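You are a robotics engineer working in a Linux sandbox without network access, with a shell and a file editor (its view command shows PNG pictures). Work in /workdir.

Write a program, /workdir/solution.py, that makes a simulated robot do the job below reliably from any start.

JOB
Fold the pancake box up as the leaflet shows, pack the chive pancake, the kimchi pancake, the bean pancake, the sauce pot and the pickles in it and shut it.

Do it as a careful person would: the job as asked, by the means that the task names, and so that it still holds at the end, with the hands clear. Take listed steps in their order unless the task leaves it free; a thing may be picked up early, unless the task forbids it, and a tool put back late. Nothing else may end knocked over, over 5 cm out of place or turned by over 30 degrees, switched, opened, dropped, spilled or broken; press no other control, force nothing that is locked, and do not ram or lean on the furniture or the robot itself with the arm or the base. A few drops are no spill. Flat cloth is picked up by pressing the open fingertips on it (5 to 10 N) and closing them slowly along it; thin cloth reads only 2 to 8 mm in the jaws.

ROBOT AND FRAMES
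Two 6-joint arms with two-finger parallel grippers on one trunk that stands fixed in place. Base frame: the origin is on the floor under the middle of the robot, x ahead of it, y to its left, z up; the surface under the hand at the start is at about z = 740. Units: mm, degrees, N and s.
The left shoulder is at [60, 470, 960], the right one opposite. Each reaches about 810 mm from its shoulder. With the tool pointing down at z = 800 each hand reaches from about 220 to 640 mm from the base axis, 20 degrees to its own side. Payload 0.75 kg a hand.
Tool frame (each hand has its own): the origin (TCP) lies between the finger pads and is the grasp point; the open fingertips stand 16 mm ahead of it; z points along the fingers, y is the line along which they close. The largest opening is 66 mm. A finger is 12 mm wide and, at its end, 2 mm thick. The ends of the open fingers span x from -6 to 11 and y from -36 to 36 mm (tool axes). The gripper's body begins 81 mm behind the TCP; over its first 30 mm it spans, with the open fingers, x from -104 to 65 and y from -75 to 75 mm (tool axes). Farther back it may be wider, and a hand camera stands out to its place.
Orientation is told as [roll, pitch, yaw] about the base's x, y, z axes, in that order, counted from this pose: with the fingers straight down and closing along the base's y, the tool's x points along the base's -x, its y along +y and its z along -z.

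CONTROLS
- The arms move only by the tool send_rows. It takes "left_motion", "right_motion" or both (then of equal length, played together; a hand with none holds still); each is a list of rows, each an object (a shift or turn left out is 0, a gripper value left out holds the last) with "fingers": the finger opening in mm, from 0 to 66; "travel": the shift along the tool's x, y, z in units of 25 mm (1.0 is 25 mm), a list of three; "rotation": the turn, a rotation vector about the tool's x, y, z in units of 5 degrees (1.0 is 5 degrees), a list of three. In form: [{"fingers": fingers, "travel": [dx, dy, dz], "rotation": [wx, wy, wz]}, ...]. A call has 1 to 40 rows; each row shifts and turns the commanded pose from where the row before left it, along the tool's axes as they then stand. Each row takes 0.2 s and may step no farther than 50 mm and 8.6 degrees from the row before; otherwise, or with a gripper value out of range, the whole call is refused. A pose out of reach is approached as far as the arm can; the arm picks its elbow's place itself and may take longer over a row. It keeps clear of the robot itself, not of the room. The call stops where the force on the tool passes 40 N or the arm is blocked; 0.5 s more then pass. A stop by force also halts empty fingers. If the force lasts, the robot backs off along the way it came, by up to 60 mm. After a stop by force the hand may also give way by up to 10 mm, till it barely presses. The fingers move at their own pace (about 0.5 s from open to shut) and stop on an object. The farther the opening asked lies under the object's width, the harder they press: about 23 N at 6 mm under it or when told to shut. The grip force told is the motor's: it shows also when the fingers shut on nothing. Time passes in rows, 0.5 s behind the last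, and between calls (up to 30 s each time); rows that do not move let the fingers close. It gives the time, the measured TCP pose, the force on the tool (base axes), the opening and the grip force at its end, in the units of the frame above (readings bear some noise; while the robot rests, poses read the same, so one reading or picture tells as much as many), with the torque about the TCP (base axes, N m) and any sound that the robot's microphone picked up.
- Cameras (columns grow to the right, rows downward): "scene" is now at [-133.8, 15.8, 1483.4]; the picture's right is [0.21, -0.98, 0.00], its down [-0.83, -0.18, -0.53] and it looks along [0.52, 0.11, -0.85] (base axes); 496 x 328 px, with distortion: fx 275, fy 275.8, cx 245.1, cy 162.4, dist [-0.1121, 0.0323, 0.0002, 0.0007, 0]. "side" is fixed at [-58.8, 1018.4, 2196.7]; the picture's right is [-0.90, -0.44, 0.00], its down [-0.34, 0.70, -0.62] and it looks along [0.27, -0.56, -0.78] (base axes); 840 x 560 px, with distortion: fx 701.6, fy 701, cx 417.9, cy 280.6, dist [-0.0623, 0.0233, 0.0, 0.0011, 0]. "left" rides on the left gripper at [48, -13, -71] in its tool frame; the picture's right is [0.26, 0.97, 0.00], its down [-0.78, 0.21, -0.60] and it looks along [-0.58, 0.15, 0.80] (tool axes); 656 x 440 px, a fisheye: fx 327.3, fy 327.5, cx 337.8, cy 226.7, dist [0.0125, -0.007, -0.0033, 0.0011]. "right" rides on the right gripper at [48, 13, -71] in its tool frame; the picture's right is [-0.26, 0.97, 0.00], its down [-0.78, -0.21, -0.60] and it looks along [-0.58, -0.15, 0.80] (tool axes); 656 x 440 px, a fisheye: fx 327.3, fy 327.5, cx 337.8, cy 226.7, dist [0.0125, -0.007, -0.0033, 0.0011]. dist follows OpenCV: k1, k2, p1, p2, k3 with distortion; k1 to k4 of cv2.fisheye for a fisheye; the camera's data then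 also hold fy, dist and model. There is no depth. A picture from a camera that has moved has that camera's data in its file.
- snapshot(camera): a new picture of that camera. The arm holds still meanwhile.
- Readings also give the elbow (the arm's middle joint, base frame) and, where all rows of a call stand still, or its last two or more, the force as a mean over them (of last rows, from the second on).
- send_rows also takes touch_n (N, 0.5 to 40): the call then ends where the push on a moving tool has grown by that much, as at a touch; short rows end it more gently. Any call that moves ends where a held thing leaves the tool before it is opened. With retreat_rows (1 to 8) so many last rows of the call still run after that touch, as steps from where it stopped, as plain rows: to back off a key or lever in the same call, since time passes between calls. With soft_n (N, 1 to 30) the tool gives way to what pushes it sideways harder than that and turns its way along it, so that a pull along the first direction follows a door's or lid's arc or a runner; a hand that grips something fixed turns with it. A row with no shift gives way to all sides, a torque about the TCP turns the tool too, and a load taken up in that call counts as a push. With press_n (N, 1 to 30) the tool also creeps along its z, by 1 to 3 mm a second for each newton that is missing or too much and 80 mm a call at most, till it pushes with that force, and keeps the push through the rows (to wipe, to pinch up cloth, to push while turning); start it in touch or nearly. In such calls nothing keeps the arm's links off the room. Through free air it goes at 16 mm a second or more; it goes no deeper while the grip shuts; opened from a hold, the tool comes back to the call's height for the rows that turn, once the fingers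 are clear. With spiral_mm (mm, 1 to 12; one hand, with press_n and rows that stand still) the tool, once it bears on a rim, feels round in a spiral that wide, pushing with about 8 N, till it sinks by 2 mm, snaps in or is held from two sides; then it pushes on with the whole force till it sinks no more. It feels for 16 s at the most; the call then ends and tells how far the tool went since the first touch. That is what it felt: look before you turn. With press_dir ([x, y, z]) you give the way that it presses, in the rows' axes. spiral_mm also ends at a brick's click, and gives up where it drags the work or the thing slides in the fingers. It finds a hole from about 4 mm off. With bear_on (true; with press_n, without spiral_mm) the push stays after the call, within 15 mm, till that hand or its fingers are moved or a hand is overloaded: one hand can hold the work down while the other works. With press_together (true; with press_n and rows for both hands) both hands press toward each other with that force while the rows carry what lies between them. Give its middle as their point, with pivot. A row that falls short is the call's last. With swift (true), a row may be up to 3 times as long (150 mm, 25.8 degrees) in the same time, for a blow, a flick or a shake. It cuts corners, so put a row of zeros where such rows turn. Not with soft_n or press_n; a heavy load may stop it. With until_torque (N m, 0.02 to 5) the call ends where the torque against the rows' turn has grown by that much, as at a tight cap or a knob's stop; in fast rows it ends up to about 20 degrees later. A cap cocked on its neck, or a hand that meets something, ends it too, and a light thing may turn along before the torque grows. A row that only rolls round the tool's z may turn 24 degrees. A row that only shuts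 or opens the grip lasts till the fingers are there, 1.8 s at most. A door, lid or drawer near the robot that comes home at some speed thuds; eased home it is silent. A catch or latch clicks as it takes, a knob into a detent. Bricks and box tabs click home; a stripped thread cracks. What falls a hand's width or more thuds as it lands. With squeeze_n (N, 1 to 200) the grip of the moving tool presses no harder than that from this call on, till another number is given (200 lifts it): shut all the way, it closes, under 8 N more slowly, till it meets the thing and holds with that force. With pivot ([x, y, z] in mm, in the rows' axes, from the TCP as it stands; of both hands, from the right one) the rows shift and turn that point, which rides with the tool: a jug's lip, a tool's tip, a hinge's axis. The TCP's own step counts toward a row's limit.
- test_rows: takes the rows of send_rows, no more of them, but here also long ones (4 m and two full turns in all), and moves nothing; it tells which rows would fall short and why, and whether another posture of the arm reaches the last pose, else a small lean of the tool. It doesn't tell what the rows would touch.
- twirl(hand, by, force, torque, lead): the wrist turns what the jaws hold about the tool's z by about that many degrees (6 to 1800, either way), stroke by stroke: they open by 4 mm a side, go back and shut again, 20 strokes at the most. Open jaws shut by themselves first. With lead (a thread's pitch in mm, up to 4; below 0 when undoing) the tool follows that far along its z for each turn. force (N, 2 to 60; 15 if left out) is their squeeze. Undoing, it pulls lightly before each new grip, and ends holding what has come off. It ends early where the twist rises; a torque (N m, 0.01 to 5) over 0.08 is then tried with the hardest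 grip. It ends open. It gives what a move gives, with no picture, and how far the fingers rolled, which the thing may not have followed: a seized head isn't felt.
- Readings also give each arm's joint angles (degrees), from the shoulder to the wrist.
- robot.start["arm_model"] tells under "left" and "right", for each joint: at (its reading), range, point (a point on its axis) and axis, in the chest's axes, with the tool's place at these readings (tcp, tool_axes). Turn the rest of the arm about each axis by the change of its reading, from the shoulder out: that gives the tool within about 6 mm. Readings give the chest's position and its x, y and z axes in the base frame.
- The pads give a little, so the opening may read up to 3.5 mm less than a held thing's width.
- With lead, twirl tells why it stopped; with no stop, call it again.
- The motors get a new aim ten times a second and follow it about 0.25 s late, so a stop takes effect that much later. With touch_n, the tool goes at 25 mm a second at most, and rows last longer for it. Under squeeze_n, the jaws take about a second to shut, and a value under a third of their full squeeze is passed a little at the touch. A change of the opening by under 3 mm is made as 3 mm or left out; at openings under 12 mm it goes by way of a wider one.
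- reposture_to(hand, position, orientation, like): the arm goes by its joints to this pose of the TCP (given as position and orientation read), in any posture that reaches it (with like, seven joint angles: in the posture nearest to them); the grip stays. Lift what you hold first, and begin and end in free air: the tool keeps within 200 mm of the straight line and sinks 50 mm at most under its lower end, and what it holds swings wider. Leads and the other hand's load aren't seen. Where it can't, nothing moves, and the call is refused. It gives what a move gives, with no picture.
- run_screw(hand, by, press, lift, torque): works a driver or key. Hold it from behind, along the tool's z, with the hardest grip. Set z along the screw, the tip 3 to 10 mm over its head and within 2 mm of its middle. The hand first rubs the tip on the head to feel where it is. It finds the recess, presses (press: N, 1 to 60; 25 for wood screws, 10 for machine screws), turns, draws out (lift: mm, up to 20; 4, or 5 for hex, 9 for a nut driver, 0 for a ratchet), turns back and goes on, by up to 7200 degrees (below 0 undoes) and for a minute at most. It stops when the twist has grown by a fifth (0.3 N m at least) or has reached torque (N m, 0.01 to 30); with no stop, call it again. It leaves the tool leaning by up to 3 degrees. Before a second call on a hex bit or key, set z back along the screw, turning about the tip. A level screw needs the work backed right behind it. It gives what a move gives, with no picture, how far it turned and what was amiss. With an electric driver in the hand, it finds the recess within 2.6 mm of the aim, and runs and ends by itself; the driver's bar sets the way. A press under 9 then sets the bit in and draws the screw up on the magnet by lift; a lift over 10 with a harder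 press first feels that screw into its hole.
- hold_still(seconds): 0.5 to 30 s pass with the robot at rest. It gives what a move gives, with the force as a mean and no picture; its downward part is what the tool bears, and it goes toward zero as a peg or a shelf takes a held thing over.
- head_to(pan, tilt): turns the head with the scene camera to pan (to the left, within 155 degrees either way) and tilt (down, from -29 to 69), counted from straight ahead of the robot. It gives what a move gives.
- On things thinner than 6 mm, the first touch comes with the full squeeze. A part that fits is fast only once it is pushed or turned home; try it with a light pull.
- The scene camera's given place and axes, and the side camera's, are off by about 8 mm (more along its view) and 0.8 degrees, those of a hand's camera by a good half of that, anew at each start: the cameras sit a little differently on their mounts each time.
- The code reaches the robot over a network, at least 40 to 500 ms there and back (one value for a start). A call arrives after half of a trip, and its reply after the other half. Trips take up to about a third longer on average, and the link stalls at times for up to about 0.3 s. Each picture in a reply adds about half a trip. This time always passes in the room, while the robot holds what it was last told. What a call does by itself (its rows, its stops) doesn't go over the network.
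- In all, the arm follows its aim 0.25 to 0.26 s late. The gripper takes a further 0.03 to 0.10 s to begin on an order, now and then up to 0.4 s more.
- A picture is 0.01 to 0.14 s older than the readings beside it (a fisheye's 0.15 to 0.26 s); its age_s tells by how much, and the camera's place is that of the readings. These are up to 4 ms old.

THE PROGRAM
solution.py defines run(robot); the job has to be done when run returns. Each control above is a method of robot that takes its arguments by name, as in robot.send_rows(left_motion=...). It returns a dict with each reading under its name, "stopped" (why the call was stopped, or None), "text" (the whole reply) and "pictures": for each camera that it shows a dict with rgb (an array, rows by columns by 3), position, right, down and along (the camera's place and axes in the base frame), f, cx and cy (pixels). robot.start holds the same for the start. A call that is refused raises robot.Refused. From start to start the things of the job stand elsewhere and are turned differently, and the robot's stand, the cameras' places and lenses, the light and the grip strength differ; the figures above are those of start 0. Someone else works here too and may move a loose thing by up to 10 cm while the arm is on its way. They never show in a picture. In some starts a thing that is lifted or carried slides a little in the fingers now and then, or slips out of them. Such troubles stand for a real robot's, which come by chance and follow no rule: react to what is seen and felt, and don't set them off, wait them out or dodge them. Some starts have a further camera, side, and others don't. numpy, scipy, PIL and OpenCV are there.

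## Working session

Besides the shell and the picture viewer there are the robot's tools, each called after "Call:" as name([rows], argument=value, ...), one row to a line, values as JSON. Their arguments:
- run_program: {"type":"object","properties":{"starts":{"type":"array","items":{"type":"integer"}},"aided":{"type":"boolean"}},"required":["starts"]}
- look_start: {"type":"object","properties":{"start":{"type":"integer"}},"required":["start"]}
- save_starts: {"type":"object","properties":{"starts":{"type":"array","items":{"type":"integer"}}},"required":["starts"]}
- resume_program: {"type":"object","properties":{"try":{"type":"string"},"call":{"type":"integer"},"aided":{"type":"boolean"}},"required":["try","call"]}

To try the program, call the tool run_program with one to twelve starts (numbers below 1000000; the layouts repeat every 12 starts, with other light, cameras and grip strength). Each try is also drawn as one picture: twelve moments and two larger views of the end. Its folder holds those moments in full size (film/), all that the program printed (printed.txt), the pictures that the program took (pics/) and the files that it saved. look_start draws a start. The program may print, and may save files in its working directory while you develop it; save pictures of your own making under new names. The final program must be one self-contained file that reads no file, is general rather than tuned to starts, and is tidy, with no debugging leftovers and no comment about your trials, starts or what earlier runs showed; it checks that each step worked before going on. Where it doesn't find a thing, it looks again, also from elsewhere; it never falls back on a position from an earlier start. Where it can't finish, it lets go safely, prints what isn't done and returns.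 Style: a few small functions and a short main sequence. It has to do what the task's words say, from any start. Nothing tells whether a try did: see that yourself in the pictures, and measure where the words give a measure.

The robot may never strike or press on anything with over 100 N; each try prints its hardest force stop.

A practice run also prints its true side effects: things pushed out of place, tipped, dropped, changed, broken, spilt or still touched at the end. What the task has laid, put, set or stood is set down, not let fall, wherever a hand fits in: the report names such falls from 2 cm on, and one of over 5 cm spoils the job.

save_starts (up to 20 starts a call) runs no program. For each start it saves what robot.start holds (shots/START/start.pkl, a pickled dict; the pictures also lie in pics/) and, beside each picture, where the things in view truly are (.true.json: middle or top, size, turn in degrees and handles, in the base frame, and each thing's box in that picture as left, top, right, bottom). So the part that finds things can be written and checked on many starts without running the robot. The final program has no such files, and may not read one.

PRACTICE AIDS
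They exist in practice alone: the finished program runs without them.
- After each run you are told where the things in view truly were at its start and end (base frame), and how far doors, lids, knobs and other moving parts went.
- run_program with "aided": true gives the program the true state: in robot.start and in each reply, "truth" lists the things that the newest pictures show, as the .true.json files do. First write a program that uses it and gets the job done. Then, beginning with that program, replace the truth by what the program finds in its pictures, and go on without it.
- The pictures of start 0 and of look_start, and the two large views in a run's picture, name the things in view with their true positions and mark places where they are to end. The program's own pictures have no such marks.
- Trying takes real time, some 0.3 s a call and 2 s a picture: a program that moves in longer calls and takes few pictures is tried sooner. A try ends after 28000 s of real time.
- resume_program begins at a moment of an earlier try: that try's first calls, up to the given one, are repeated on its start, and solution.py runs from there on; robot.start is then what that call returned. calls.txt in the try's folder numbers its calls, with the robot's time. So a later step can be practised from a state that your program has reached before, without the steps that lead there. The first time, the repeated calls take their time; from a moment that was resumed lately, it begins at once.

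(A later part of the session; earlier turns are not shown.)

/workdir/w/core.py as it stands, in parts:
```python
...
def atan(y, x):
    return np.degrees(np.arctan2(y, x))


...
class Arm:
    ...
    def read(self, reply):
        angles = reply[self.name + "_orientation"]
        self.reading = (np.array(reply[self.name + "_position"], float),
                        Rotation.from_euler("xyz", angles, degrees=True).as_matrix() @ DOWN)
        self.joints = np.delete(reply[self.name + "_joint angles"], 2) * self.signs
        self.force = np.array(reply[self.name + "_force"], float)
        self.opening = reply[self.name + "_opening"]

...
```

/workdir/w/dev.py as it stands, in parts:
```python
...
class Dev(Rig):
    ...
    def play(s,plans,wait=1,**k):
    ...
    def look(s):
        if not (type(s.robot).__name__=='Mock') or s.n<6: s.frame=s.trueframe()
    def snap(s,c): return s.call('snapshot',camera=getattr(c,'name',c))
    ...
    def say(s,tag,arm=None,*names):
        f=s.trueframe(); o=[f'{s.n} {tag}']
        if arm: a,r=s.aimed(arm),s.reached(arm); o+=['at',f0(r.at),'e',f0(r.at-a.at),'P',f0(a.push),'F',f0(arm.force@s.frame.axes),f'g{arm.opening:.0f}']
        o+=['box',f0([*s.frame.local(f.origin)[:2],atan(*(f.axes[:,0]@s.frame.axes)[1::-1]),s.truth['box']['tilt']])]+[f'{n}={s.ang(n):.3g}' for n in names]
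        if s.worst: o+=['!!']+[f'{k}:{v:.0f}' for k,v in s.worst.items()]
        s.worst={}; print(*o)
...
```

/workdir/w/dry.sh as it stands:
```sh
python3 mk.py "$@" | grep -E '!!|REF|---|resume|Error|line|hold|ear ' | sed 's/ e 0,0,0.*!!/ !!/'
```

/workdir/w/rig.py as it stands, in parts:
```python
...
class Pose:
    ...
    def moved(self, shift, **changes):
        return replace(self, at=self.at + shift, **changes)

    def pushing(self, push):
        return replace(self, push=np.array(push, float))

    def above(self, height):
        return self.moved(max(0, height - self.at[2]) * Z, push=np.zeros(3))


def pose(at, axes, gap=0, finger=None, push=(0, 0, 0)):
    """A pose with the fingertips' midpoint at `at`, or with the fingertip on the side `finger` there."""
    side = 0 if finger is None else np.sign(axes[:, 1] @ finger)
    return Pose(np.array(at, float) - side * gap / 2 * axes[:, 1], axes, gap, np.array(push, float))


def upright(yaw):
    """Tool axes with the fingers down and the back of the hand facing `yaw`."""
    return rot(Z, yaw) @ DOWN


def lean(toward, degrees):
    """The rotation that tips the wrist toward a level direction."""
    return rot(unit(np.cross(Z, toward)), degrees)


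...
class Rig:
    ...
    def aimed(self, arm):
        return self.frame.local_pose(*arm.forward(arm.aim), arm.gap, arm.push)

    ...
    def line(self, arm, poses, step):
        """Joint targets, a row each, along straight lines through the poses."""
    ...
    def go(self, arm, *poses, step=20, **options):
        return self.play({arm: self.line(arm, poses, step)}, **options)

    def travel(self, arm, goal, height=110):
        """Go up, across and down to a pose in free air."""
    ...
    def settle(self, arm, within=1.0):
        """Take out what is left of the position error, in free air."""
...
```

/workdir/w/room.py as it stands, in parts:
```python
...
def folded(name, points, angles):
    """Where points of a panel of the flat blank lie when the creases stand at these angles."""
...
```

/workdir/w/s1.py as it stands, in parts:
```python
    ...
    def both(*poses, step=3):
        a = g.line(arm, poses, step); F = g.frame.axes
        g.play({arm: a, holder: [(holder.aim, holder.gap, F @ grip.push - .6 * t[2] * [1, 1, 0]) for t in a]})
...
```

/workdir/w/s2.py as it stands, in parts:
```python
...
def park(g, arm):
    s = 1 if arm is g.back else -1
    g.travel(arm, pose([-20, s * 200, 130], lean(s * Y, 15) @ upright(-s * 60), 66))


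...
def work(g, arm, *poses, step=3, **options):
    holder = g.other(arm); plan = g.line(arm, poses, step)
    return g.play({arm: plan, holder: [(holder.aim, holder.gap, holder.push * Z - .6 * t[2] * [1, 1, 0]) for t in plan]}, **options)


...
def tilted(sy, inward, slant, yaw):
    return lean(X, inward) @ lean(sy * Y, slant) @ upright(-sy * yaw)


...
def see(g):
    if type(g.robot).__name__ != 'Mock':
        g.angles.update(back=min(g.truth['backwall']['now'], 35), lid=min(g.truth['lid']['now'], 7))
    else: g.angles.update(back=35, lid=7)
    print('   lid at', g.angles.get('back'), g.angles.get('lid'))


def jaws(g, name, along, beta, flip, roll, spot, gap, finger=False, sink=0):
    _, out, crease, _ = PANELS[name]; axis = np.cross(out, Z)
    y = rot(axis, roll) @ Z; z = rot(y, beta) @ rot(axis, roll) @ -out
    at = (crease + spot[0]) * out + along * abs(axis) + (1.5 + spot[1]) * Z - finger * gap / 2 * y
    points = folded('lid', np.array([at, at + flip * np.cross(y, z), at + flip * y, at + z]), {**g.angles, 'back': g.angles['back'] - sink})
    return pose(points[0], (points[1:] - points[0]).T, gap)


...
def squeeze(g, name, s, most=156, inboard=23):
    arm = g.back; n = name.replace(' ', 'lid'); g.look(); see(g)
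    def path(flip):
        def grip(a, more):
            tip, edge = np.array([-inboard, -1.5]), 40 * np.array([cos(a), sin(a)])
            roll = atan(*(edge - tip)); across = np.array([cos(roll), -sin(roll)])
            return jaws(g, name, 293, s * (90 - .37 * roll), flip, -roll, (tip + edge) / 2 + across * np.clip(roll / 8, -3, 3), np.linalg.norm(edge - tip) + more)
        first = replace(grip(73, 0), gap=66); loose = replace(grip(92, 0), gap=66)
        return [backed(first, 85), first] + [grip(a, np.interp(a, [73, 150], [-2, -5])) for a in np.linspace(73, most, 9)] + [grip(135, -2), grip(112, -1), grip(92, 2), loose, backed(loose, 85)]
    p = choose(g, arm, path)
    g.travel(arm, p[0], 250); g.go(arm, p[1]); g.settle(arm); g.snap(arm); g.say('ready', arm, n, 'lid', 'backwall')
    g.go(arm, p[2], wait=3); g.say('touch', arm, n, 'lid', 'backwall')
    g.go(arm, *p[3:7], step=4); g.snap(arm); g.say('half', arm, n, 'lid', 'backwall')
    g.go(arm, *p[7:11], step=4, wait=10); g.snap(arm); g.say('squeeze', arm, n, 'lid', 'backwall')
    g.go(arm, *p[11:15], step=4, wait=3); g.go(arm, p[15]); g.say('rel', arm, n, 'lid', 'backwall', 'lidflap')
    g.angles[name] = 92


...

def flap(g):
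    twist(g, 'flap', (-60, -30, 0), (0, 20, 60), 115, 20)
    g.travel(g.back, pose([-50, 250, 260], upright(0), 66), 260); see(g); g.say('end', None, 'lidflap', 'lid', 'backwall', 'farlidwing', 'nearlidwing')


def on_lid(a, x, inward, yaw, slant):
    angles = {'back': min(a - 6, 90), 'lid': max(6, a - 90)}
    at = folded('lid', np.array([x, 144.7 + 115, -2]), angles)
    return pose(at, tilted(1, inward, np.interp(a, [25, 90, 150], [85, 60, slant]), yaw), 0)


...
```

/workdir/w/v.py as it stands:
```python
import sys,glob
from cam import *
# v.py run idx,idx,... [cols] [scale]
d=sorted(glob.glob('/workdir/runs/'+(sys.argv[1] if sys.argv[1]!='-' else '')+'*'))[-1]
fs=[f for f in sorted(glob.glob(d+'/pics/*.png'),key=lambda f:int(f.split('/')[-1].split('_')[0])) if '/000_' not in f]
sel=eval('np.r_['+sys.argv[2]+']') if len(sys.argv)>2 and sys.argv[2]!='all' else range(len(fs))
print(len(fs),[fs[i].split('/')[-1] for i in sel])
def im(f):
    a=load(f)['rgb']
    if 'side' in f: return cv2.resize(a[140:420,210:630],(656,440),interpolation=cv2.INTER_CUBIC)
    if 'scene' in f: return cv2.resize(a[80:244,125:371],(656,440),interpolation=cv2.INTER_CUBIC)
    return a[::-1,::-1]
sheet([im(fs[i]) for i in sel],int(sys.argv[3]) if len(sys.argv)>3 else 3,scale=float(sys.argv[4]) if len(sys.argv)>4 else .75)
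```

```bash
cd /workdir/w && python3 - <<'E'
s=open('s2.py').read()
a=s.index('def on_lid('); b=s.index('STEPS =')
new='''def on_lid(a):
    angles = {'back': min(a - 6, 90), 'lid': max(6, a - 90)}
    at = folded('lid', np.array([0, 144.7 + np.interp(a, [85, 110], [160, 100]), -2]), angles)
    return pose(at, lean(-X, 10) @ lean(Y, np.interp(a, [40, 150], [50, 45])) @ upright(0), np.interp(a, [75, 100], [66, 0]), Y)


def lid_down(g):
    arm = g.back; N = ('lid', 'backwall', 'lidflap', 'farlidwing', 'nearlidwing'); g.look(); see(g)
    p = pose([0, -94, 54], tilted(-1, -5, 45, 20), 0)
    g.travel(g.front, p.moved(8 * Z)); g.settle(g.front); g.go(g.front, p.pushing(-10 * Z), step=3)
    first = g.angles['back'] + g.angles['lid'] - 7
    g.travel(arm, on_lid(first).moved(50 * Y), 250)
    g.go(arm, *[on_lid(a) for a in np.linspace(first, 120, 12)], step=10); g.snap('side'); g.say('half', arm, *N)
    for a in (130, 140): g.go(arm, on_lid(a), step=5); g.snap('scene'); g.say(f'at{a}', arm, *N)
    g.go(g.front, p.moved(10 * Z), p.moved(20 * Z - 45 * Y))
    g.go(arm, *[on_lid(a).pushing(-3 * Z) for a in np.linspace(145, 163, 4)], step=5); g.snap('scene'); g.say('low', arm, *N)


def fork(lid, flap, more=0):
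    angles = {'back': 90, 'lid': lid, 'flap': flap}
    upper, lower = folded('lid', np.array([0, 298, 0]), angles), folded('flap', np.array([0, 350, 0]), angles)
    return pose(upper + Z, lean(-X, 8) @ lean(-Y, atan(*(upper - lower)[:0:-1])) @ upright(0), np.linalg.norm(upper - lower) + more, Y)


def tuck(g):
    arm = g.front; N = ('lid', 'backwall', 'lidflap', 'farlidwing', 'nearlidwing'); g.look()
    p = fork(73, 58, 4)
    g.go(arm, p.moved(15 * Z - 70 * Y), p.moved(15 * Z), p, step=8); g.snap('side'); g.say('fork', arm, *N)
    stop = pose([0, 100, 36], g.aimed(g.back).axes, 0)
    g.go(g.back, g.aimed(g.back).above(110), stop.moved(25 * Y + 60 * Z), stop.moved(25 * Y), stop.pushing(-2 * Y), step=10); g.say('stop', g.back, *N)
    work(g, arm, *[fork(73, a, -2).pushing((a - 55) / 8 * Y) for a in (60, 75, 90, 104)], wait=3); g.snap('scene'); g.say('push', arm, *N)
    work(g, arm, *[fork(a, b, -2).pushing([0, 5, -2]) for a, b in ((77, 102), (81, 97))], step=2); g.snap('scene'); g.say('in', arm, *N)
    work(g, arm, fork(82, 20).pushing(-3 * Z)); g.snap(arm); g.say('away', arm, *N)
    work(g, arm, fork(90, 0).pushing(-5 * Z)); g.say('press', arm, *N)
    work(g, arm, fork(90, 0).pushing(-15 * Z), wait=10); g.say('press', arm, *N)
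    g.play({a: g.line(a, [g.aimed(a).above(80).moved(20 * Y)], 10) for a in g.arms})
    park(g, arm); park(g, g.back); g.snap(arm); g.snap('side'); g.snap(g.back); g.say('end', arm, *N)


'''
open('s2.py','w').write(s[:a]+new+s[b:])
E
sh dry.sh s2.py dry=7 | tail -6; python3 mk.py s2.py resume=035:flap
```

```text
226 push at 1,-65,90 !! Bcard:2
228 in at 1,-70,67 !! Bcard:2
230 away at 0,-81,73 !! Bcard:2
231 press at 0,-83,52 !! Bcard:2
232 press at 0,-83,52 !! Bcard:2
240 end at -20,-200,130 !! Bcard:2
resume 035_start7 call 246
```

Call:
resume_program(try="035_start7", call=246, aided=true)

```text
start 7: the program ran to its end; ended at 697 s after 38 calls; force stops 0; side effects: none; picture: runs/036_start7/film.png
truly, at the start (base frame, mm): pancake box middle [477.0, -37.0, 741.0], turned 20.0 degrees; chive pancake middle [349.0, 373.0, 748.0], turned -29.0 degrees; pancake box inside top [476.0, -35.0, 743.0], turned 20.0 degrees; kimchi pancake middle [580.0, 500.0, 748.0], turned -153.0 degrees; bean pancake middle [636.0, 223.0, 748.0], turned -170.0 degrees; sauce pot middle [712.0, -292.0, 752.0], turned 151.0 degrees; pickles middle [528.0, -303.0, 752.0], turned 162.0 degrees; pancake box lid flap middle [356.0, 289.0, 741.0], turned to 0.0 degrees (shut 90.0, open 0.0); pancake box lid middle [395.0, 185.0, 741.0], turned to 0.0 degrees (shut 90.0, open 0.0); pancake box right lid wing middle [502.0, 228.0, 741.0], turned to 0.0 degrees (shut 90.0, open 0.0); pancake box left lid wing middle [285.0, 148.0, 741.0], turned to 0.0 degrees (shut 90.0, open 0.0); pancake box back wall middle [435.0, 77.0, 741.0], turned to -0.0 degrees (shut 90.0, open 0.0); pancake box left side middle [359.0, -80.0, 741.0], turned to 0.0 degrees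 (shut 90.0, open 0.0); pancake box right back ear middle [553.0, 120.0, 741.0], turned to 0.0 degrees (shut 90.0, open 0.0); pancake box left back ear middle [317.0, 32.0, 741.0], turned to 0.0 degrees (shut 90.0, open 0.0); pancake box left front ear middle [401.0, -195.0, 741.0], turned to -0.0 degrees (shut 90.0, open 0.0)
truly, at the end (base frame, mm): pancake box middle [495.0, -204.0, 741.0], turned 12.0 degrees; chive pancake middle [349.0, 373.0, 748.0], turned -29.0 degrees; pancake box inside top [495.0, -202.0, 743.0], turned 12.0 degrees; kimchi pancake middle [580.0, 500.0, 748.0], turned -153.0 degrees; bean pancake middle [636.0, 223.0, 748.0], turned -170.0 degrees; sauce pot middle [712.0, -292.0, 752.0], turned 151.0 degrees; pickles middle [531.0, -323.0, 752.0], turned 158.0 degrees; pancake box lid flap middle [453.0, -12.0, 951.0], turned to 60.5 degrees (shut 90.0, open 0.0); pancake box lid middle [458.0, -35.0, 851.0], turned to 36.1 degrees (shut 90.0, open 0.0); pancake box wall top middle [515.0, -295.0, 790.0], turned to 85.8 degrees (shut 90.0, open 0.0); pancake box left lid wing middle [358.0, -72.0, 860.0], turned to 65.0 degrees (shut 90.0, open 0.0); pancake box right lid wing middle [558.0, -29.0, 861.0], turned to 84.6 degrees (shut 90.0, open 0.0); pancake box front wall middle [516.0, -299.0, 766.0], turned to 89.4 degrees (shut 90.0, open 0.0); pancake box inner wall middle [514.0, -292.0, 766.0], turned to 93.4 degrees (shut 90.0, open 0.0); pancake box back wall middle [470.0, -90.0, 754.0], turned to 31.0 degrees (shut 90.0, open 0.0); pancake box left back ear middle [402.0, -132.0, 766.0], turned to 94.9 degrees (shut 90.0, open 0.0)
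truly, parts that move: pancake box lid flap turns from 90 (shut) to 0 (open) degrees: 0 at the start, -2.9 to 114.6 on the way, 60.5 at the end; pancake box lid turns from 90 (shut) to 0 (open) degrees: 0 at the start, 0 to 63.9 on the way, 36.1 at the end; pancake box right lid wing turns from 90 (shut) to 0 (open) degrees: 0 at the start, 0 to 161.5 on the way, 84.6 at the end; pancake box left lid wing turns from 90 (shut) to 0 (open) degrees: 0 at the start, 0 to 127.2 on the way, 65 at the end; pancake box back wall turns from 90 (shut) to 0 (open) degrees: -0 at the start, -0 to 61.3 on the way, 31 at the end; pancake box left side turns from 90 (shut) to 0 (open) degrees: 0 at the start, 0 to 89.1 on the way, 89.1 at the end; pancake box right back ear turns from 90 (shut) to 0 (open) degrees: 0 at the start, 0 to 100.6 on the way, 94.5 at the end; pancake box left back ear turns from 90 (shut) to 0 (open) degrees: 0 at the start, 0 to 95.6 on the way, 94.9 at the end
   lid at 25.8 7
258 half at 7,50,150 e 7,0,11 P 0,0,0 F -4,9,5 g0 box 3,-2,-1,0 lid=63.8 backwall=59.4 lidflap=60.6 farlidwing=84.8 nearlidwing=66.8
260 at130 at 19,38,149 e 19,3,21 P 0,0,0 F -4,16,9 g0 box 12,-11,-6,0 lid=63 backwall=61.3 lidflap=60.6 farlidwing=84.4 nearlidwing=65.6
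262 at140 at 0,20,126 e 0,-2,10 P 0,0,0 F -4,9,2 g0 box 0,-51,-4,0 lid=63.4 backwall=nan lidflap=60.5 farlidwing=84.7 nearlidwing=65
265 low at 5,2,89 e 5,0,7 P 0,0,-3 F -3,7,6 g0 box 2,-92,-3,0 lid=63.5 backwall=58.7 lidflap=nan farlidwing=84.6 nearlidwing=nan
265 == lid_down box 2,-92,-3,0
267 fork at 0,-70,96 e 0,5,2 P 0,0,0 F 2,0,3 g51 box 0,0,0,0 lid=63.4 backwall=59 lidflap=68.4 farlidwing=nan nearlidwing=nan
268 stop at 4,99,42 e 4,-1,6 P 0,-2,0 F -5,8,2 g0 box 0,-24,-3,0 lid=60.7 backwall=55.5 lidflap=88.6 farlidwing=nan nearlidwing=nan
270 push at -5,-39,93 e -6,25,3 P 0,6,0 F 1,1,2 g33 box -4,-40,-3,0 lid=41.1 backwall=42.9 lidflap=nan farlidwing=84.6 nearlidwing=65
272 in at -6,-48,67 e -7,21,0 P 0,5,-2 F -1,0,3 g36 box -4,-40,-3,0 lid=41.3 backwall=42.7 lidflap=nan farlidwing=nan nearlidwing=nan
274 away at -2,-76,70 e -2,4,-3 P 0,0,-3 F -6,-1,1 g52 box -4,-40,-2,0 lid=41.5 backwall=42.2 lidflap=nan farlidwing=nan nearlidwing=nan
275 press at -6,-78,45 e -6,5,-7 P 0,0,-5 F 1,-1,2 g52 box -4,-40,-2,0 lid=41.5 backwall=42.1 lidflap=nan farlidwing=nan nearlidwing=nan
276 press at -16,-81,30 e -16,2,-22 P 0,0,-15 F -5,-2,2 g52 box -4,-40,-2,0 lid=41.5 backwall=42.1 lidflap=nan farlidwing=nan nearlidwing=nan
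284 end at -15,-196,149 e 5,4,19 P 0,0,0 F 7,-1,-2 g66 box -8,-44,-1,0 lid=36.1 backwall=31 lidflap=60.5 farlidwing=84.6 nearlidwing=65
284 == tuck box -8,-44,-1,0
```

```bash
cd /workdir/w
python3 - <<'E'
s=open('s2.py').read()
s=s.replace("angles = {'back': min(a - 6, 90), 'lid': max(6, a - 90)}","angles = {'back': min(a - 6, 93), 'lid': max(6, a - 93)}")
s=s.replace("np.array([0, 144.7 + np.interp(a, [85, 110], [160, 100]), -2])","np.array([-40, 295, -2])")
s=s.replace("np.array([0, 298, 0]), angles), folded('flap', np.array([0, 350, 0])","np.array([35, 298, 0]), angles), folded('flap', np.array([35, 350, 0])").replace("lean(-X, 8) @ lean(-Y, atan","lean(-X, 0) @ lean(-Y, atan")
s=s.replace("g.go(arm, *[on_lid(a) for a in np.linspace(first, 120, 12)], step=10); g.snap('side'); g.say('half', arm, *N)\n    for a in (130, 140): g.go(arm, on_lid(a), step=5); g.snap('scene');","g.go(arm, *[on_lid(a) for a in np.linspace(first, 100, 12)], step=10); g.snap('side'); g.say('half', arm, *N)\n    for a in (110, 120, 130, 140): g.go(arm, on_lid(a), step=5);")
open('s2.py','w').write(s)
E
sh dry.sh s2.py dry=7 | tail -12; python3 mk.py s2.py resume=035:flap
```

```text
193 twist at -80,232,143 !! Bplat:32 Bcard:5
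195 rel at -109,248,187 !! Bcard:9
   ear -31,5,-1 17
214 half at -40,71,198 !! Bcard:9
223 fork at 35,-75,94 !! hands:20
224 stop at 0,100,36 !! hands:24 Bcard:0
226 push at 35,-65,90 !! Bcard:2
228 in at 35,-70,67 !! Bcard:2
230 away at 35,-81,73 !! Bcard:2
231 press at 35,-83,52 !! Bcard:2
232 press at 35,-83,52 !! Bcard:2
240 end at -20,-200,130 !! Bcard:2
resume 035_start7 call 246
```

Call:
resume_program(try="035_start7", call=246, aided=true)

```text
start 7: the program ran to its end; ended at 703 s after 37 calls; force stops 0; side effects: jeon box lid is still touched; picture: runs/037_start7/film.png
truly, at the start (base frame, mm): pancake box middle [477.0, -37.0, 741.0], turned 20.0 degrees; chive pancake middle [349.0, 373.0, 748.0], turned -29.0 degrees; pancake box inside top [476.0, -35.0, 743.0], turned 20.0 degrees; kimchi pancake middle [580.0, 500.0, 748.0], turned -153.0 degrees; bean pancake middle [636.0, 223.0, 748.0], turned -170.0 degrees; sauce pot middle [712.0, -292.0, 752.0], turned 151.0 degrees; pickles middle [528.0, -303.0, 752.0], turned 162.0 degrees; pancake box lid flap middle [356.0, 289.0, 741.0], turned to 0.0 degrees (shut 90.0, open 0.0); pancake box lid middle [395.0, 185.0, 741.0], turned to 0.0 degrees (shut 90.0, open 0.0); pancake box right lid wing middle [502.0, 228.0, 741.0], turned to 0.0 degrees (shut 90.0, open 0.0); pancake box left lid wing middle [285.0, 148.0, 741.0], turned to 0.0 degrees (shut 90.0, open 0.0); pancake box back wall middle [435.0, 77.0, 741.0], turned to -0.0 degrees (shut 90.0, open 0.0); pancake box left side middle [359.0, -80.0, 741.0], turned to 0.0 degrees (shut 90.0, open 0.0); pancake box right back ear middle [553.0, 120.0, 741.0], turned to 0.0 degrees (shut 90.0, open 0.0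); pancake box left back ear middle [317.0, 32.0, 741.0], turned to 0.0 degrees (shut 90.0, open 0.0); pancake box left front ear middle [401.0, -195.0, 741.0], turned to -0.0 degrees (shut 90.0, open 0.0)
truly, at the end (base frame, mm): pancake box middle [484.0, 109.0, 741.0], turned -3.0 degrees; chive pancake middle [349.0, 373.0, 748.0], turned -29.0 degrees; pancake box inside top [484.0, 111.0, 743.0], turned -3.0 degrees; kimchi pancake middle [580.0, 500.0, 748.0], turned -153.0 degrees; bean pancake middle [636.0, 223.0, 748.0], turned -170.0 degrees; sauce pot middle [712.0, -292.0, 752.0], turned 151.0 degrees; pickles middle [528.0, -303.0, 752.0], turned 162.0 degrees; pancake box lid flap middle [484.0, 109.0, 913.0], turned to -82.4 degrees (shut 90.0, open 0.0); pancake box left lid wing middle [372.0, 173.0, 841.0], turned to -7.0 degrees (shut 90.0, open 0.0); pancake box lid middle [487.0, 168.0, 837.0], turned to 90.5 degrees (shut 90.0, open 0.0); pancake box left side middle [382.0, 115.0, 766.0], turned to 88.9 degrees (shut 90.0, open 0.0); pancake box left back ear middle [414.0, 204.0, 766.0], turned to 95.3 degrees (shut 90.0, open 0.0); pancake box wall top middle [479.0, 16.0, 790.0], turned to 84.8 degrees (shut 90.0, open 0.0); pancake box inner wall middle [479.0, 20.0, 767.0], turned to 94.3 degrees (shut 90.0, open 0.0); pancake box front wall middle [479.0, 12.0, 766.0], turned to 89.4 degrees (shut 90.0, open 0.0); pancake box right lid wing middle [580.0, 148.0, 825.0], turned to 99.0 degrees (shut 90.0, open 0.0)
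truly, parts that move: pancake box lid flap turns from 90 (shut) to 0 (open) degrees: 0 at the start, -138 to 60.4 on the way, -82.4 at the end; pancake box lid turns from 90 (shut) to 0 (open) degrees: 0 at the start, 0 to 106 on the way, 90.5 at the end; pancake box right lid wing turns from 90 (shut) to 0 (open) degrees: 0 at the start, 0 to 132.9 on the way, 99 at the end; pancake box left lid wing turns from 90 (shut) to 0 (open) degrees: 0 at the start, -31.6 to 67.7 on the way, -7 at the end; pancake box back wall turns from 90 (shut) to 0 (open) degrees: -0 at the start, -0 to 25.8 on the way, 25.8 at the end; pancake box left side turns from 90 (shut) to 0 (open) degrees: 0 at the start, 0 to 89 on the way, 88.9 at the end; pancake box right back ear turns from 90 (shut) to 0 (open) degrees: 0 at the start, 0 to 94.4 on the way, 94.4 at the end; pancake box left back ear turns from 90 (shut) to 0 (open) degrees: 0 at the start, 0 to 140.4 on the way, 95.3 at the end
   lid at 25.8 7
257 half at -44,66,212 e -4,-5,13 P 0,0,0 F -5,6,5 g3 box 1,0,0,0 lid=77.9 backwall=nan lidflap=-75.6 farlidwing=88.4 nearlidwing=67.6
258 at110 at -43,43,203 e -3,-3,11 P 0,0,0 F -4,7,2 g3 box 1,0,-1,0 lid=80 backwall=nan lidflap=-81.8 farlidwing=96 nearlidwing=67.6
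259 at120 at -44,19,191 e -4,-2,9 P 0,0,0 F -5,8,2 g3 box 2,-1,-1,0 lid=81.9 backwall=nan lidflap=-89.1 farlidwing=97 nearlidwing=64.4
260 at130 at -44,-2,175 e -4,-2,8 P 0,0,0 F -5,8,3 g3 box 2,-1,-1,0 lid=85.2 backwall=nan lidflap=-96.4 farlidwing=96.9 nearlidwing=56.4
261 at140 at -44,-21,155 e -4,-2,6 P 0,0,0 F -6,10,2 g3 box 2,-1,-1,0 lid=89.6 backwall=nan lidflap=-104 farlidwing=96.9 nearlidwing=44.4
264 low at -40,-50,103 e 0,-1,6 P 0,0,-3 F -3,8,6 g2 box 12,-10,-5,2 lid=106 backwall=nan lidflap=-122 farlidwing=105 nearlidwing=-17.3
264 == lid_down box 12,-10,-5,2
266 fork at 37,-73,97 e 2,2,4 P 0,0,0 F 2,1,4 g51 box -1,1,1,1 lid=106 backwall=nan lidflap=-122 farlidwing=105 nearlidwing=-17.7
267 stop at 19,86,88 e 19,-14,52 P 0,-2,0 F -5,11,26 g2 box 66,132,-3,0 lid=106 backwall=nan lidflap=-134 farlidwing=111 nearlidwing=-28.9
269 push at 26,-40,94 e -9,24,4 P 0,6,0 F 11,4,-2 g33 box 65,132,-3,0 lid=105 backwall=nan lidflap=-136 farlidwing=115 nearlidwing=-30.4
271 in at 28,-50,70 e -7,20,3 P 0,5,-2 F 1,0,1 g36 box 64,134,-3,0 lid=104 backwall=nan lidflap=-137 farlidwing=120 nearlidwing=-31.1
273 away at 35,-80,73 e 0,1,-1 P 0,0,-3 F -12,-5,1 g50 box 63,135,-4,0 lid=104 backwall=nan lidflap=-138 farlidwing=125 nearlidwing=-31.6
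274 press at 33,-82,48 e -2,1,-4 P 0,0,-5 F 1,1,2 g50 box 62,137,-4,0 lid=103 backwall=nan lidflap=-138 farlidwing=129 nearlidwing=-31.4
275 press at 26,-85,32 e -9,-2,-20 P 0,0,-15 F 2,0,3 g50 box 61,138,-4,0 lid=102 backwall=nan lidflap=-138 farlidwing=133 nearlidwing=-30.8
283 end at -14,-195,153 e 6,5,23 P 0,0,0 F 7,2,-2 g66 box 39,182,-14,0 lid=90.5 backwall=nan lidflap=-82.4 farlidwing=99 nearlidwing=-7
283 == tuck box 39,182,-14,0
```

```bash
cd /workdir/w && sed -i 's/np.interp(a, \[75, 100\], \[66, 0\]), Y)/np.interp(a, [150, 163], [66, 0]), Y)/' s2.py && python3 mk.py s2.py resume=035:flap
```

```text
resume 035_start7 call 246
```

Call:
resume_program(try="035_start7", call=246, aided=true)

```text
start 7: the program ran to its end; ended at 702 s after 37 calls; force stops 0; side effects: none; picture: runs/038_start7/film.png
truly, at the start (base frame, mm): pancake box middle [477.0, -37.0, 741.0], turned 20.0 degrees; chive pancake middle [349.0, 373.0, 748.0], turned -29.0 degrees; pancake box inside top [476.0, -35.0, 743.0], turned 20.0 degrees; kimchi pancake middle [580.0, 500.0, 748.0], turned -153.0 degrees; bean pancake middle [636.0, 223.0, 748.0], turned -170.0 degrees; sauce pot middle [712.0, -292.0, 752.0], turned 151.0 degrees; pickles middle [528.0, -303.0, 752.0], turned 162.0 degrees; pancake box lid flap middle [356.0, 289.0, 741.0], turned to 0.0 degrees (shut 90.0, open 0.0); pancake box lid middle [395.0, 185.0, 741.0], turned to 0.0 degrees (shut 90.0, open 0.0); pancake box right lid wing middle [502.0, 228.0, 741.0], turned to 0.0 degrees (shut 90.0, open 0.0); pancake box left lid wing middle [285.0, 148.0, 741.0], turned to 0.0 degrees (shut 90.0, open 0.0); pancake box back wall middle [435.0, 77.0, 741.0], turned to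 -0.0 degrees (shut 90.0, open 0.0); pancake box left side middle [359.0, -80.0, 741.0], turned to 0.0 degrees (shut 90.0, open 0.0); pancake box right back ear middle [553.0, 120.0, 741.0], turned to 0.0 degrees (shut 90.0, open 0.0); pancake box left back ear middle [317.0, 32.0, 741.0], turned to 0.0 degrees (shut 90.0, open 0.0); pancake box left front ear middle [401.0, -195.0, 741.0], turned to -0.0 degrees (shut 90.0, open 0.0)
truly, at the end (base frame, mm): pancake box middle [490.0, -122.0, 741.0], turned 34.0 degrees; chive pancake middle [349.0, 373.0, 748.0], turned -29.0 degrees; pancake box inside top [489.0, -120.0, 743.0], turned 34.0 degrees; kimchi pancake middle [580.0, 500.0, 748.0], turned -153.0 degrees; bean pancake middle [636.0, 223.0, 748.0], turned -170.0 degrees; sauce pot middle [712.0, -292.0, 752.0], turned 151.0 degrees; pickles middle [528.0, -303.0, 752.0], turned 162.0 degrees; pancake box lid middle [407.0, 0.0, 867.0], turned to 30.9 degrees (shut 90.0, open 0.0); pancake box lid flap middle [406.0, 1.0, 967.0], turned to 69.4 degrees (shut 90.0, open 0.0); pancake box left lid wing middle [325.0, -73.0, 873.0], turned to 53.2 degrees (shut 90.0, open 0.0); pancake box right lid wing middle [497.0, 41.0, 874.0], turned to 87.8 degrees (shut 90.0, open 0.0); pancake box back wall middle [426.0, -28.0, 759.0], turned to 47.5 degrees (shut 90.0, open 0.0); pancake box wall top middle [543.0, -199.0, 790.0], turned to 84.4 degrees (shut 90.0, open 0.0); pancake box left back ear middle [377.0, -89.0, 766.0], turned to 95.3 degrees (shut 90.0, open 0.0); pancake box front wall middle [545.0, -201.0, 766.0], turned to 89.4 degrees (shut 90.0, open 0.0); pancake box right back ear middle [500.0, -4.0, 765.0], turned to 94.3 degrees (shut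 90.0, open 0.0)
truly, parts that move: pancake box lid flap turns from 90 (shut) to 0 (open) degrees: 0 at the start, 0 to 120.5 on the way, 69.4 at the end; pancake box lid turns from 90 (shut) to 0 (open) degrees: 0 at the start, 0 to 57.6 on the way, 30.9 at the end; pancake box right lid wing turns from 90 (shut) to 0 (open) degrees: 0 at the start, 0 to 87.8 on the way, 87.8 at the end; pancake box left lid wing turns from 90 (shut) to 0 (open) degrees: 0 at the start, 0 to 67.7 on the way, 53.2 at the end; pancake box back wall turns from 90 (shut) to 0 (open) degrees: -0 at the start, -0 to 91 on the way, 47.5 at the end; pancake box left side turns from 90 (shut) to 0 (open) degrees: 0 at the start, 0 to 88.9 on the way, 88.9 at the end; pancake box right back ear turns from 90 (shut) to 0 (open) degrees: 0 at the start, 0 to 101 on the way, 94.3 at the end; pancake box left back ear turns from 90 (shut) to 0 (open) degrees: 0 at the start, 0 to 102.9 on the way, 95.3 at the end
   lid at 25.8 7
257 half at -42,49,228 e 2,0,5 P 0,0,0 F -3,8,-1 g66 box 0,1,0,0 lid=17.2 backwall=nan lidflap=60.1 farlidwing=87.5 nearlidwing=67.6
258 at110 at -43,24,222 e 2,1,6 P 0,0,0 F -3,8,-1 g66 box 0,1,0,0 lid=18.1 backwall=nan lidflap=60.1 farlidwing=87.5 nearlidwing=67.6
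259 at120 at -42,0,211 e 2,1,6 P 0,0,0 F -2,8,1 g66 box 0,1,0,0 lid=27.6 backwall=nan lidflap=60.1 farlidwing=87.5 nearlidwing=67.6
260 at130 at -41,-22,197 e 3,1,7 P 0,0,0 F -3,10,-1 g66 box 0,1,0,0 lid=37.4 backwall=nan lidflap=60.1 farlidwing=87.5 nearlidwing=67.6
261 at140 at -41,-44,194 e 3,-2,22 P 0,0,0 F -5,12,9 g66 box 0,0,0,4 lid=42.4 backwall=nan lidflap=60.1 farlidwing=87.5 nearlidwing=65.1
264 low at -39,-51,106 e 1,-2,9 P 0,0,-3 F 2,-4,8 g0 box 0,-61,12,0 lid=53.9 backwall=91 lidflap=58.2 farlidwing=nan nearlidwing=36.9
264 == lid_down box 0,-61,12,0
266 fork at 37,-99,96 e 2,-24,2 P 0,0,0 F 5,-7,3 g50 box 3,-1,3,0 lid=52.8 backwall=90.8 lidflap=109 farlidwing=nan nearlidwing=39
267 stop at 6,86,73 e 6,-14,37 P 0,-2,0 F -3,14,21 g0 box 10,10,6,0 lid=40.6 backwall=90.8 lidflap=89.7 farlidwing=87.8 nearlidwing=nan
269 push at 36,-49,96 e 1,15,6 P 0,6,0 F 2,-4,1 g34 box 10,7,5,0 lid=36.9 backwall=90.9 lidflap=97.6 farlidwing=87.8 nearlidwing=nan
271 in at 35,-52,68 e 0,17,1 P 0,5,-2 F -13,0,2 g34 box 10,7,5,0 lid=49 backwall=87.3 lidflap=101 farlidwing=87.8 nearlidwing=nan
273 away at 39,-103,80 e 4,-23,7 P 0,0,-3 F 10,-6,1 g53 box 10,7,5,0 lid=48.8 backwall=87.3 lidflap=97.3 farlidwing=87.8 nearlidwing=nan
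274 press at 36,-116,53 e 1,-33,1 P 0,0,-5 F -9,-8,8 g53 box 11,8,6,0 lid=57.4 backwall=86.9 lidflap=119 farlidwing=87.8 nearlidwing=nan
275 press at 35,-116,51 e 0,-33,-1 P 0,0,-15 F 9,-9,17 g53 box 11,8,6,0 lid=57.6 backwall=86.6 lidflap=120 farlidwing=87.8 nearlidwing=nan
283 end at -14,-197,152 e 6,3,22 P 0,0,0 F 11,-4,-1 g66 box 10,4,6,0 lid=30.9 backwall=47.5 lidflap=69.4 farlidwing=87.8 nearlidwing=53.2
283 == tuck box 10,4,6,0
```

```bash
cd /workdir/w
python3 - <<'E'
s=open('s2.py').read()
s=s.replace("def flap(g):\n","def flap(g):\n    squeeze(g, 'near wing', -1)\n").replace("g.go(arm, *p[7:11], step=4, wait=10)","g.go(arm, *p[7:11], step=4, wait=25)")
open('s2.py','w').write(s)
E
sh dry.sh s2.py dry=7 | tail -18 | head -8; python3 mk.py s2.py resume=035:wings
```

```text
   ear -1 -13
200 ready at -94,235,141 !! Bsing:3 Bplat:44
201 touch at -94,235,141 !! Bplat:44
205 squeeze at -65,242,133 !! Bq6:4 Bcard:6
207 rel at -101,301,192 !! Bq6:5 Bcard:8 Bsing:6
   ear -31,5,-1 17
212 grip at -31,285,163 !! Bsing:4
214 twist at -31,301,94 !! Bcard:1
resume 035_start7 call 234
```

Call:
resume_program(try="035_start7", call=234, aided=true)

```text
start 7: the program ran to its end; ended at 753 s after 68 calls; force stops 0; side effects: none; picture: runs/039_start7/film.png
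truly, at the start (base frame, mm): pancake box middle [477.0, -37.0, 741.0], turned 20.0 degrees; chive pancake middle [349.0, 373.0, 748.0], turned -29.0 degrees; pancake box inside top [476.0, -35.0, 743.0], turned 20.0 degrees; kimchi pancake middle [580.0, 500.0, 748.0], turned -153.0 degrees; bean pancake middle [636.0, 223.0, 748.0], turned -170.0 degrees; sauce pot middle [712.0, -292.0, 752.0], turned 151.0 degrees; pickles middle [528.0, -303.0, 752.0], turned 162.0 degrees; pancake box lid flap middle [356.0, 289.0, 741.0], turned to 0.0 degrees (shut 90.0, open 0.0); pancake box lid middle [395.0, 185.0, 741.0], turned to 0.0 degrees (shut 90.0, open 0.0); pancake box right lid wing middle [502.0, 228.0, 741.0], turned to 0.0 degrees (shut 90.0, open 0.0); pancake box left lid wing middle [285.0, 148.0, 741.0], turned to 0.0 degrees (shut 90.0, open 0.0); pancake box back wall middle [435.0, 77.0, 741.0], turned to -0.0 degrees (shut 90.0, open 0.0); pancake box left side middle [359.0, -80.0, 741.0], turned to 0.0 degrees (shut 90.0, open 0.0); pancake box right back ear middle [553.0, 120.0, 741.0], turned to 0.0 degrees (shut 90.0, open 0.0); pancake box left back ear middle [317.0, 32.0, 741.0], turned to 0.0 degrees (shut 90.0, open 0.0); pancake box left front ear middle [401.0, -195.0, 741.0], turned to -0.0 degrees (shut 90.0, open 0.0)
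truly, at the end (base frame, mm): pancake box middle [519.0, -177.0, 741.0], turned 30.0 degrees; chive pancake middle [349.0, 373.0, 748.0], turned -29.0 degrees; pancake box inside top [518.0, -176.0, 743.0], turned 30.0 degrees; kimchi pancake middle [580.0, 500.0, 748.0], turned -153.0 degrees; bean pancake middle [636.0, 223.0, 748.0], turned -170.0 degrees; sauce pot middle [712.0, -292.0, 752.0], turned 151.0 degrees; pickles middle [532.0, -313.0, 752.0], turned 164.0 degrees; pancake box lid middle [439.0, -41.0, 864.0], turned to 26.6 degrees (shut 90.0, open 0.0); pancake box lid flap middle [434.0, -33.0, 959.0], turned to 81.7 degrees (shut 90.0, open 0.0); pancake box right lid wing middle [532.0, -7.0, 872.0], turned to 87.8 degrees (shut 90.0, open 0.0); pancake box left lid wing middle [352.0, -108.0, 871.0], turned to 53.3 degrees (shut 90.0, open 0.0); pancake box wall top middle [566.0, -258.0, 790.0], turned to 84.4 degrees (shut 90.0, open 0.0); pancake box front wall middle [568.0, -261.0, 766.0], turned to 89.4 degrees (shut 90.0, open 0.0); pancake box inner wall middle [564.0, -254.0, 767.0], turned to 94.7 degrees (shut 90.0, open 0.0); pancake box back wall middle [461.0, -79.0, 759.0], turned to 46.1 degrees (shut 90.0, open 0.0); pancake box right back ear middle [537.0, -61.0, 765.0], turned to 94.3 degrees (shut 90.0, open 0.0)
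truly, parts that move: pancake box lid flap turns from 90 (shut) to 0 (open) degrees: 0 at the start, -2.9 to 136.4 on the way, 81.7 at the end; pancake box lid turns from 90 (shut) to 0 (open) degrees: 0 at the start, 0 to 51.6 on the way, 26.6 at the end; pancake box right lid wing turns from 90 (shut) to 0 (open) degrees: 0 at the start, 0 to 161.5 on the way, 87.8 at the end; pancake box left lid wing turns from 90 (shut) to 0 (open) degrees: 0 at the start, 0 to 127.2 on the way, 53.3 at the end; pancake box back wall turns from 90 (shut) to 0 (open) degrees: -0 at the start, -0 to 90.8 on the way, 46.1 at the end; pancake box left side turns from 90 (shut) to 0 (open) degrees: 0 at the start, 0 to 88.9 on the way, 88.8 at the end; pancake box right back ear turns from 90 (shut) to 0 (open) degrees: 0 at the start, 0 to 95.3 on the way, 94.3 at the end; pancake box left back ear turns from 90 (shut) to 0 (open) degrees: 0 at the start, 0 to 98.1 on the way, 95.2 at the end
 17,-25,-9,0 nearlidwing=67.7 lid=nan backwall=30.3 lidflap=nan
   lid at 30.3 7
   ear -30,20,-1 29
259 grip at -33,297,146 e -3,-1,-1 P 0,0,0 F 1,0,3 g2 box 0,0,0,0 lidflap=1.1 lid=6.5 backwall=30
261 twist at -31,303,78 e -1,-4,1 P 0,0,0 F -3,7,2 g2 box -1,-3,0,0 lidflap=114 lid=6.6 backwall=nan
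263 rel at -48,280,191 e -2,-2,-1 P 0,0,0 F 0,-2,-5 g24 box -6,-4,0,0 lidflap=60 lid=nan backwall=22.7
   lid at 22.7 7
265 end box -6,-4,0,0 lidflap=60 lid=nan backwall=22.7 farlidwing=nan nearlidwing=nan
265 == flap box -6,-4,0,0
   lid at 22.7 7
276 half at -45,49,230 e -1,0,8 P 0,0,0 F -5,7,-1 g66 box 0,0,0,0 lid=17.6 backwall=nan lidflap=59.9 farlidwing=87.5 nearlidwing=67.6
277 at110 at -44,23,223 e 0,0,7 P 0,0,0 F -6,9,0 g66 box 0,0,0,0 lid=18.3 backwall=nan lidflap=59.9 farlidwing=87.5 nearlidwing=67.6
278 at120 at -44,0,212 e 0,1,7 P 0,0,0 F -6,9,0 g66 box 0,0,0,0 lid=27.6 backwall=nan lidflap=59.9 farlidwing=87.5 nearlidwing=67.6
279 at130 at -44,-22,198 e 1,1,7 P 0,0,0 F -6,11,0 g66 box 0,0,0,0 lid=37.4 backwall=nan lidflap=59.9 farlidwing=87.5 nearlidwing=67.6
280 at140 at -43,-44,194 e 1,-2,22 P 0,0,0 F -9,15,8 g66 box 0,-1,0,4 lid=42.4 backwall=nan lidflap=59.9 farlidwing=87.5 nearlidwing=65.3
283 low at -42,-52,107 e -2,-3,11 P 0,0,-3 F 1,0,8 g0 box 2,-67,14,0 lid=50.9 backwall=90.8 lidflap=59.7 farlidwing=nan nearlidwing=43.3
283 == lid_down box 2,-67,14,0
285 fork at 41,-94,99 e 6,-19,5 P 0,0,0 F 0,-5,2 g50 box 4,0,3,0 lid=51.6 backwall=90.7 lidflap=110 farlidwing=87.8 nearlidwing=41.4
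286 stop at 7,89,67 e 7,-11,31 P 0,-2,0 F -2,11,16 g0 box 11,6,3,0 lid=36 backwall=90.7 lidflap=94.7 farlidwing=87.8 nearlidwing=53.3
288 push at 35,-44,98 e 0,20,8 P 0,6,0 F -3,-1,2 g32 box 10,5,3,0 lid=34.3 backwall=90.7 lidflap=89.1 farlidwing=87.8 nearlidwing=nan
290 in at 35,-49,71 e 0,21,4 P 0,5,-2 F -2,-1,3 g36 box 10,5,3,0 lid=41.3 backwall=90.7 lidflap=72.6 farlidwing=87.8 nearlidwing=nan
292 away at 40,-101,79 e 5,-20,6 P 0,0,-3 F -13,-6,3 g52 box 12,3,4,0 lid=43.7 backwall=88.4 lidflap=114 farlidwing=87.8 nearlidwing=nan
293 press at 38,-99,51 e 3,-16,-1 P 0,0,-5 F 3,-3,4 g52 box 13,3,4,0 lid=46.6 backwall=87.4 lidflap=136 farlidwing=87.8 nearlidwing=nan
294 press at 28,-94,33 e -7,-11,-19 P 0,0,-15 F -7,-3,2 g52 box 13,3,4,0 lid=45 backwall=87.9 lidflap=nan farlidwing=87.8 nearlidwing=nan
302 end at -14,-197,150 e 6,3,20 P 0,0,0 F 12,-2,0 g66 box 15,-25,9,0 lid=26.6 backwall=46.1 lidflap=81.7 farlidwing=87.8 nearlidwing=53.3
302 == tuck box 15,-25,9,0
```

```bash
cd /workdir/w && head -9 ../runs/039*/printed.txt;  python3 v.py 039 1:4 3 0.7
```

```text
   lid at 33.2 7
   ear -1 -16
243 ready at -94,240,135 e 0,0,-1 P 0,0,0 F 2,-3,-2 g65 box 4,-13,1,0 nearlidwing=67.7 lid=7 backwall=nan
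244 touch at -94,240,135 e -1,1,-1 P 0,0,0 F 2,-5,0 g52 box 5,-13,0,0 nearlidwing=68.6 lid=7.1 backwall=nan
246 half at -80,239,137 e -2,0,0 P 0,0,0 F -3,3,2 g36 box 12,-15,-5,0 nearlidwing=68.3 lid=7.3 backwall=nan
248 squeeze at -67,244,129 e -2,-2,1 P 0,0,0 F 1,0,3 g17 box 16,-24,-9,0 nearlidwing=67.7 lid=nan backwall=30.2
250 rel at -102,306,184 e -1,-1,-2 P 0,0,0 F 3,-4,-3 g66 box 17,-25,-9,0 nearlidwing=67.7 lid=nan backwall=30.3 lidflap=nan
   lid at 30.3 7
   ear -30,20,-1 29
13 ['298_left.png', '301_left.png', '315_left.png']
```

View /workdir/w/a.png

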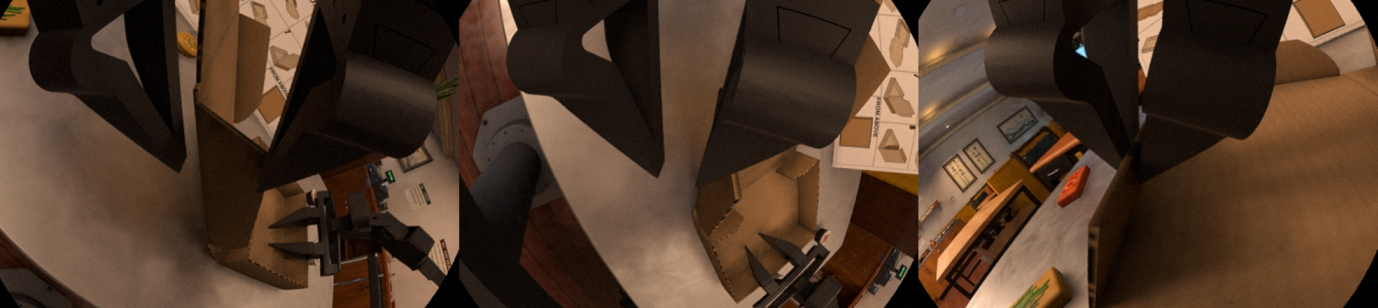

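```bash
cd /workdir/w
python3 - <<'E'
s=open('s2.py').read()
s=s.replace("return jaws(g, name, 293, s * (90 - .37 * roll), flip,","return jaws(g, name, 293, s * (90 - .37 * roll), -s,")
open('s2.py','w').write(s)
E
sh dry.sh s2.py dry=7 | tail -18 | head -8; python3 mk.py s2.py resume=035:wings
```

```text
200 ready at -94,235,141 !! Bsing:5 Bq4:1 Bplat:18
201 touch at -94,235,141 !! Bq4:1 Bplat:18
203 half at -78,235,141 !! Bq4:-4 Bplat:25
205 squeeze at -65,242,133 !! Bcard:2 Bq6:3
207 rel at -101,301,192 !! Bq6:4 Bcard:2 Bq4:-1 Bsing:6
   ear -31,5,-1 17
212 grip at -31,285,163 !! Bq4:12 Bsing:2
214 twist at -31,301,94 !! Bcard:1
resume 035_start7 call 234
```

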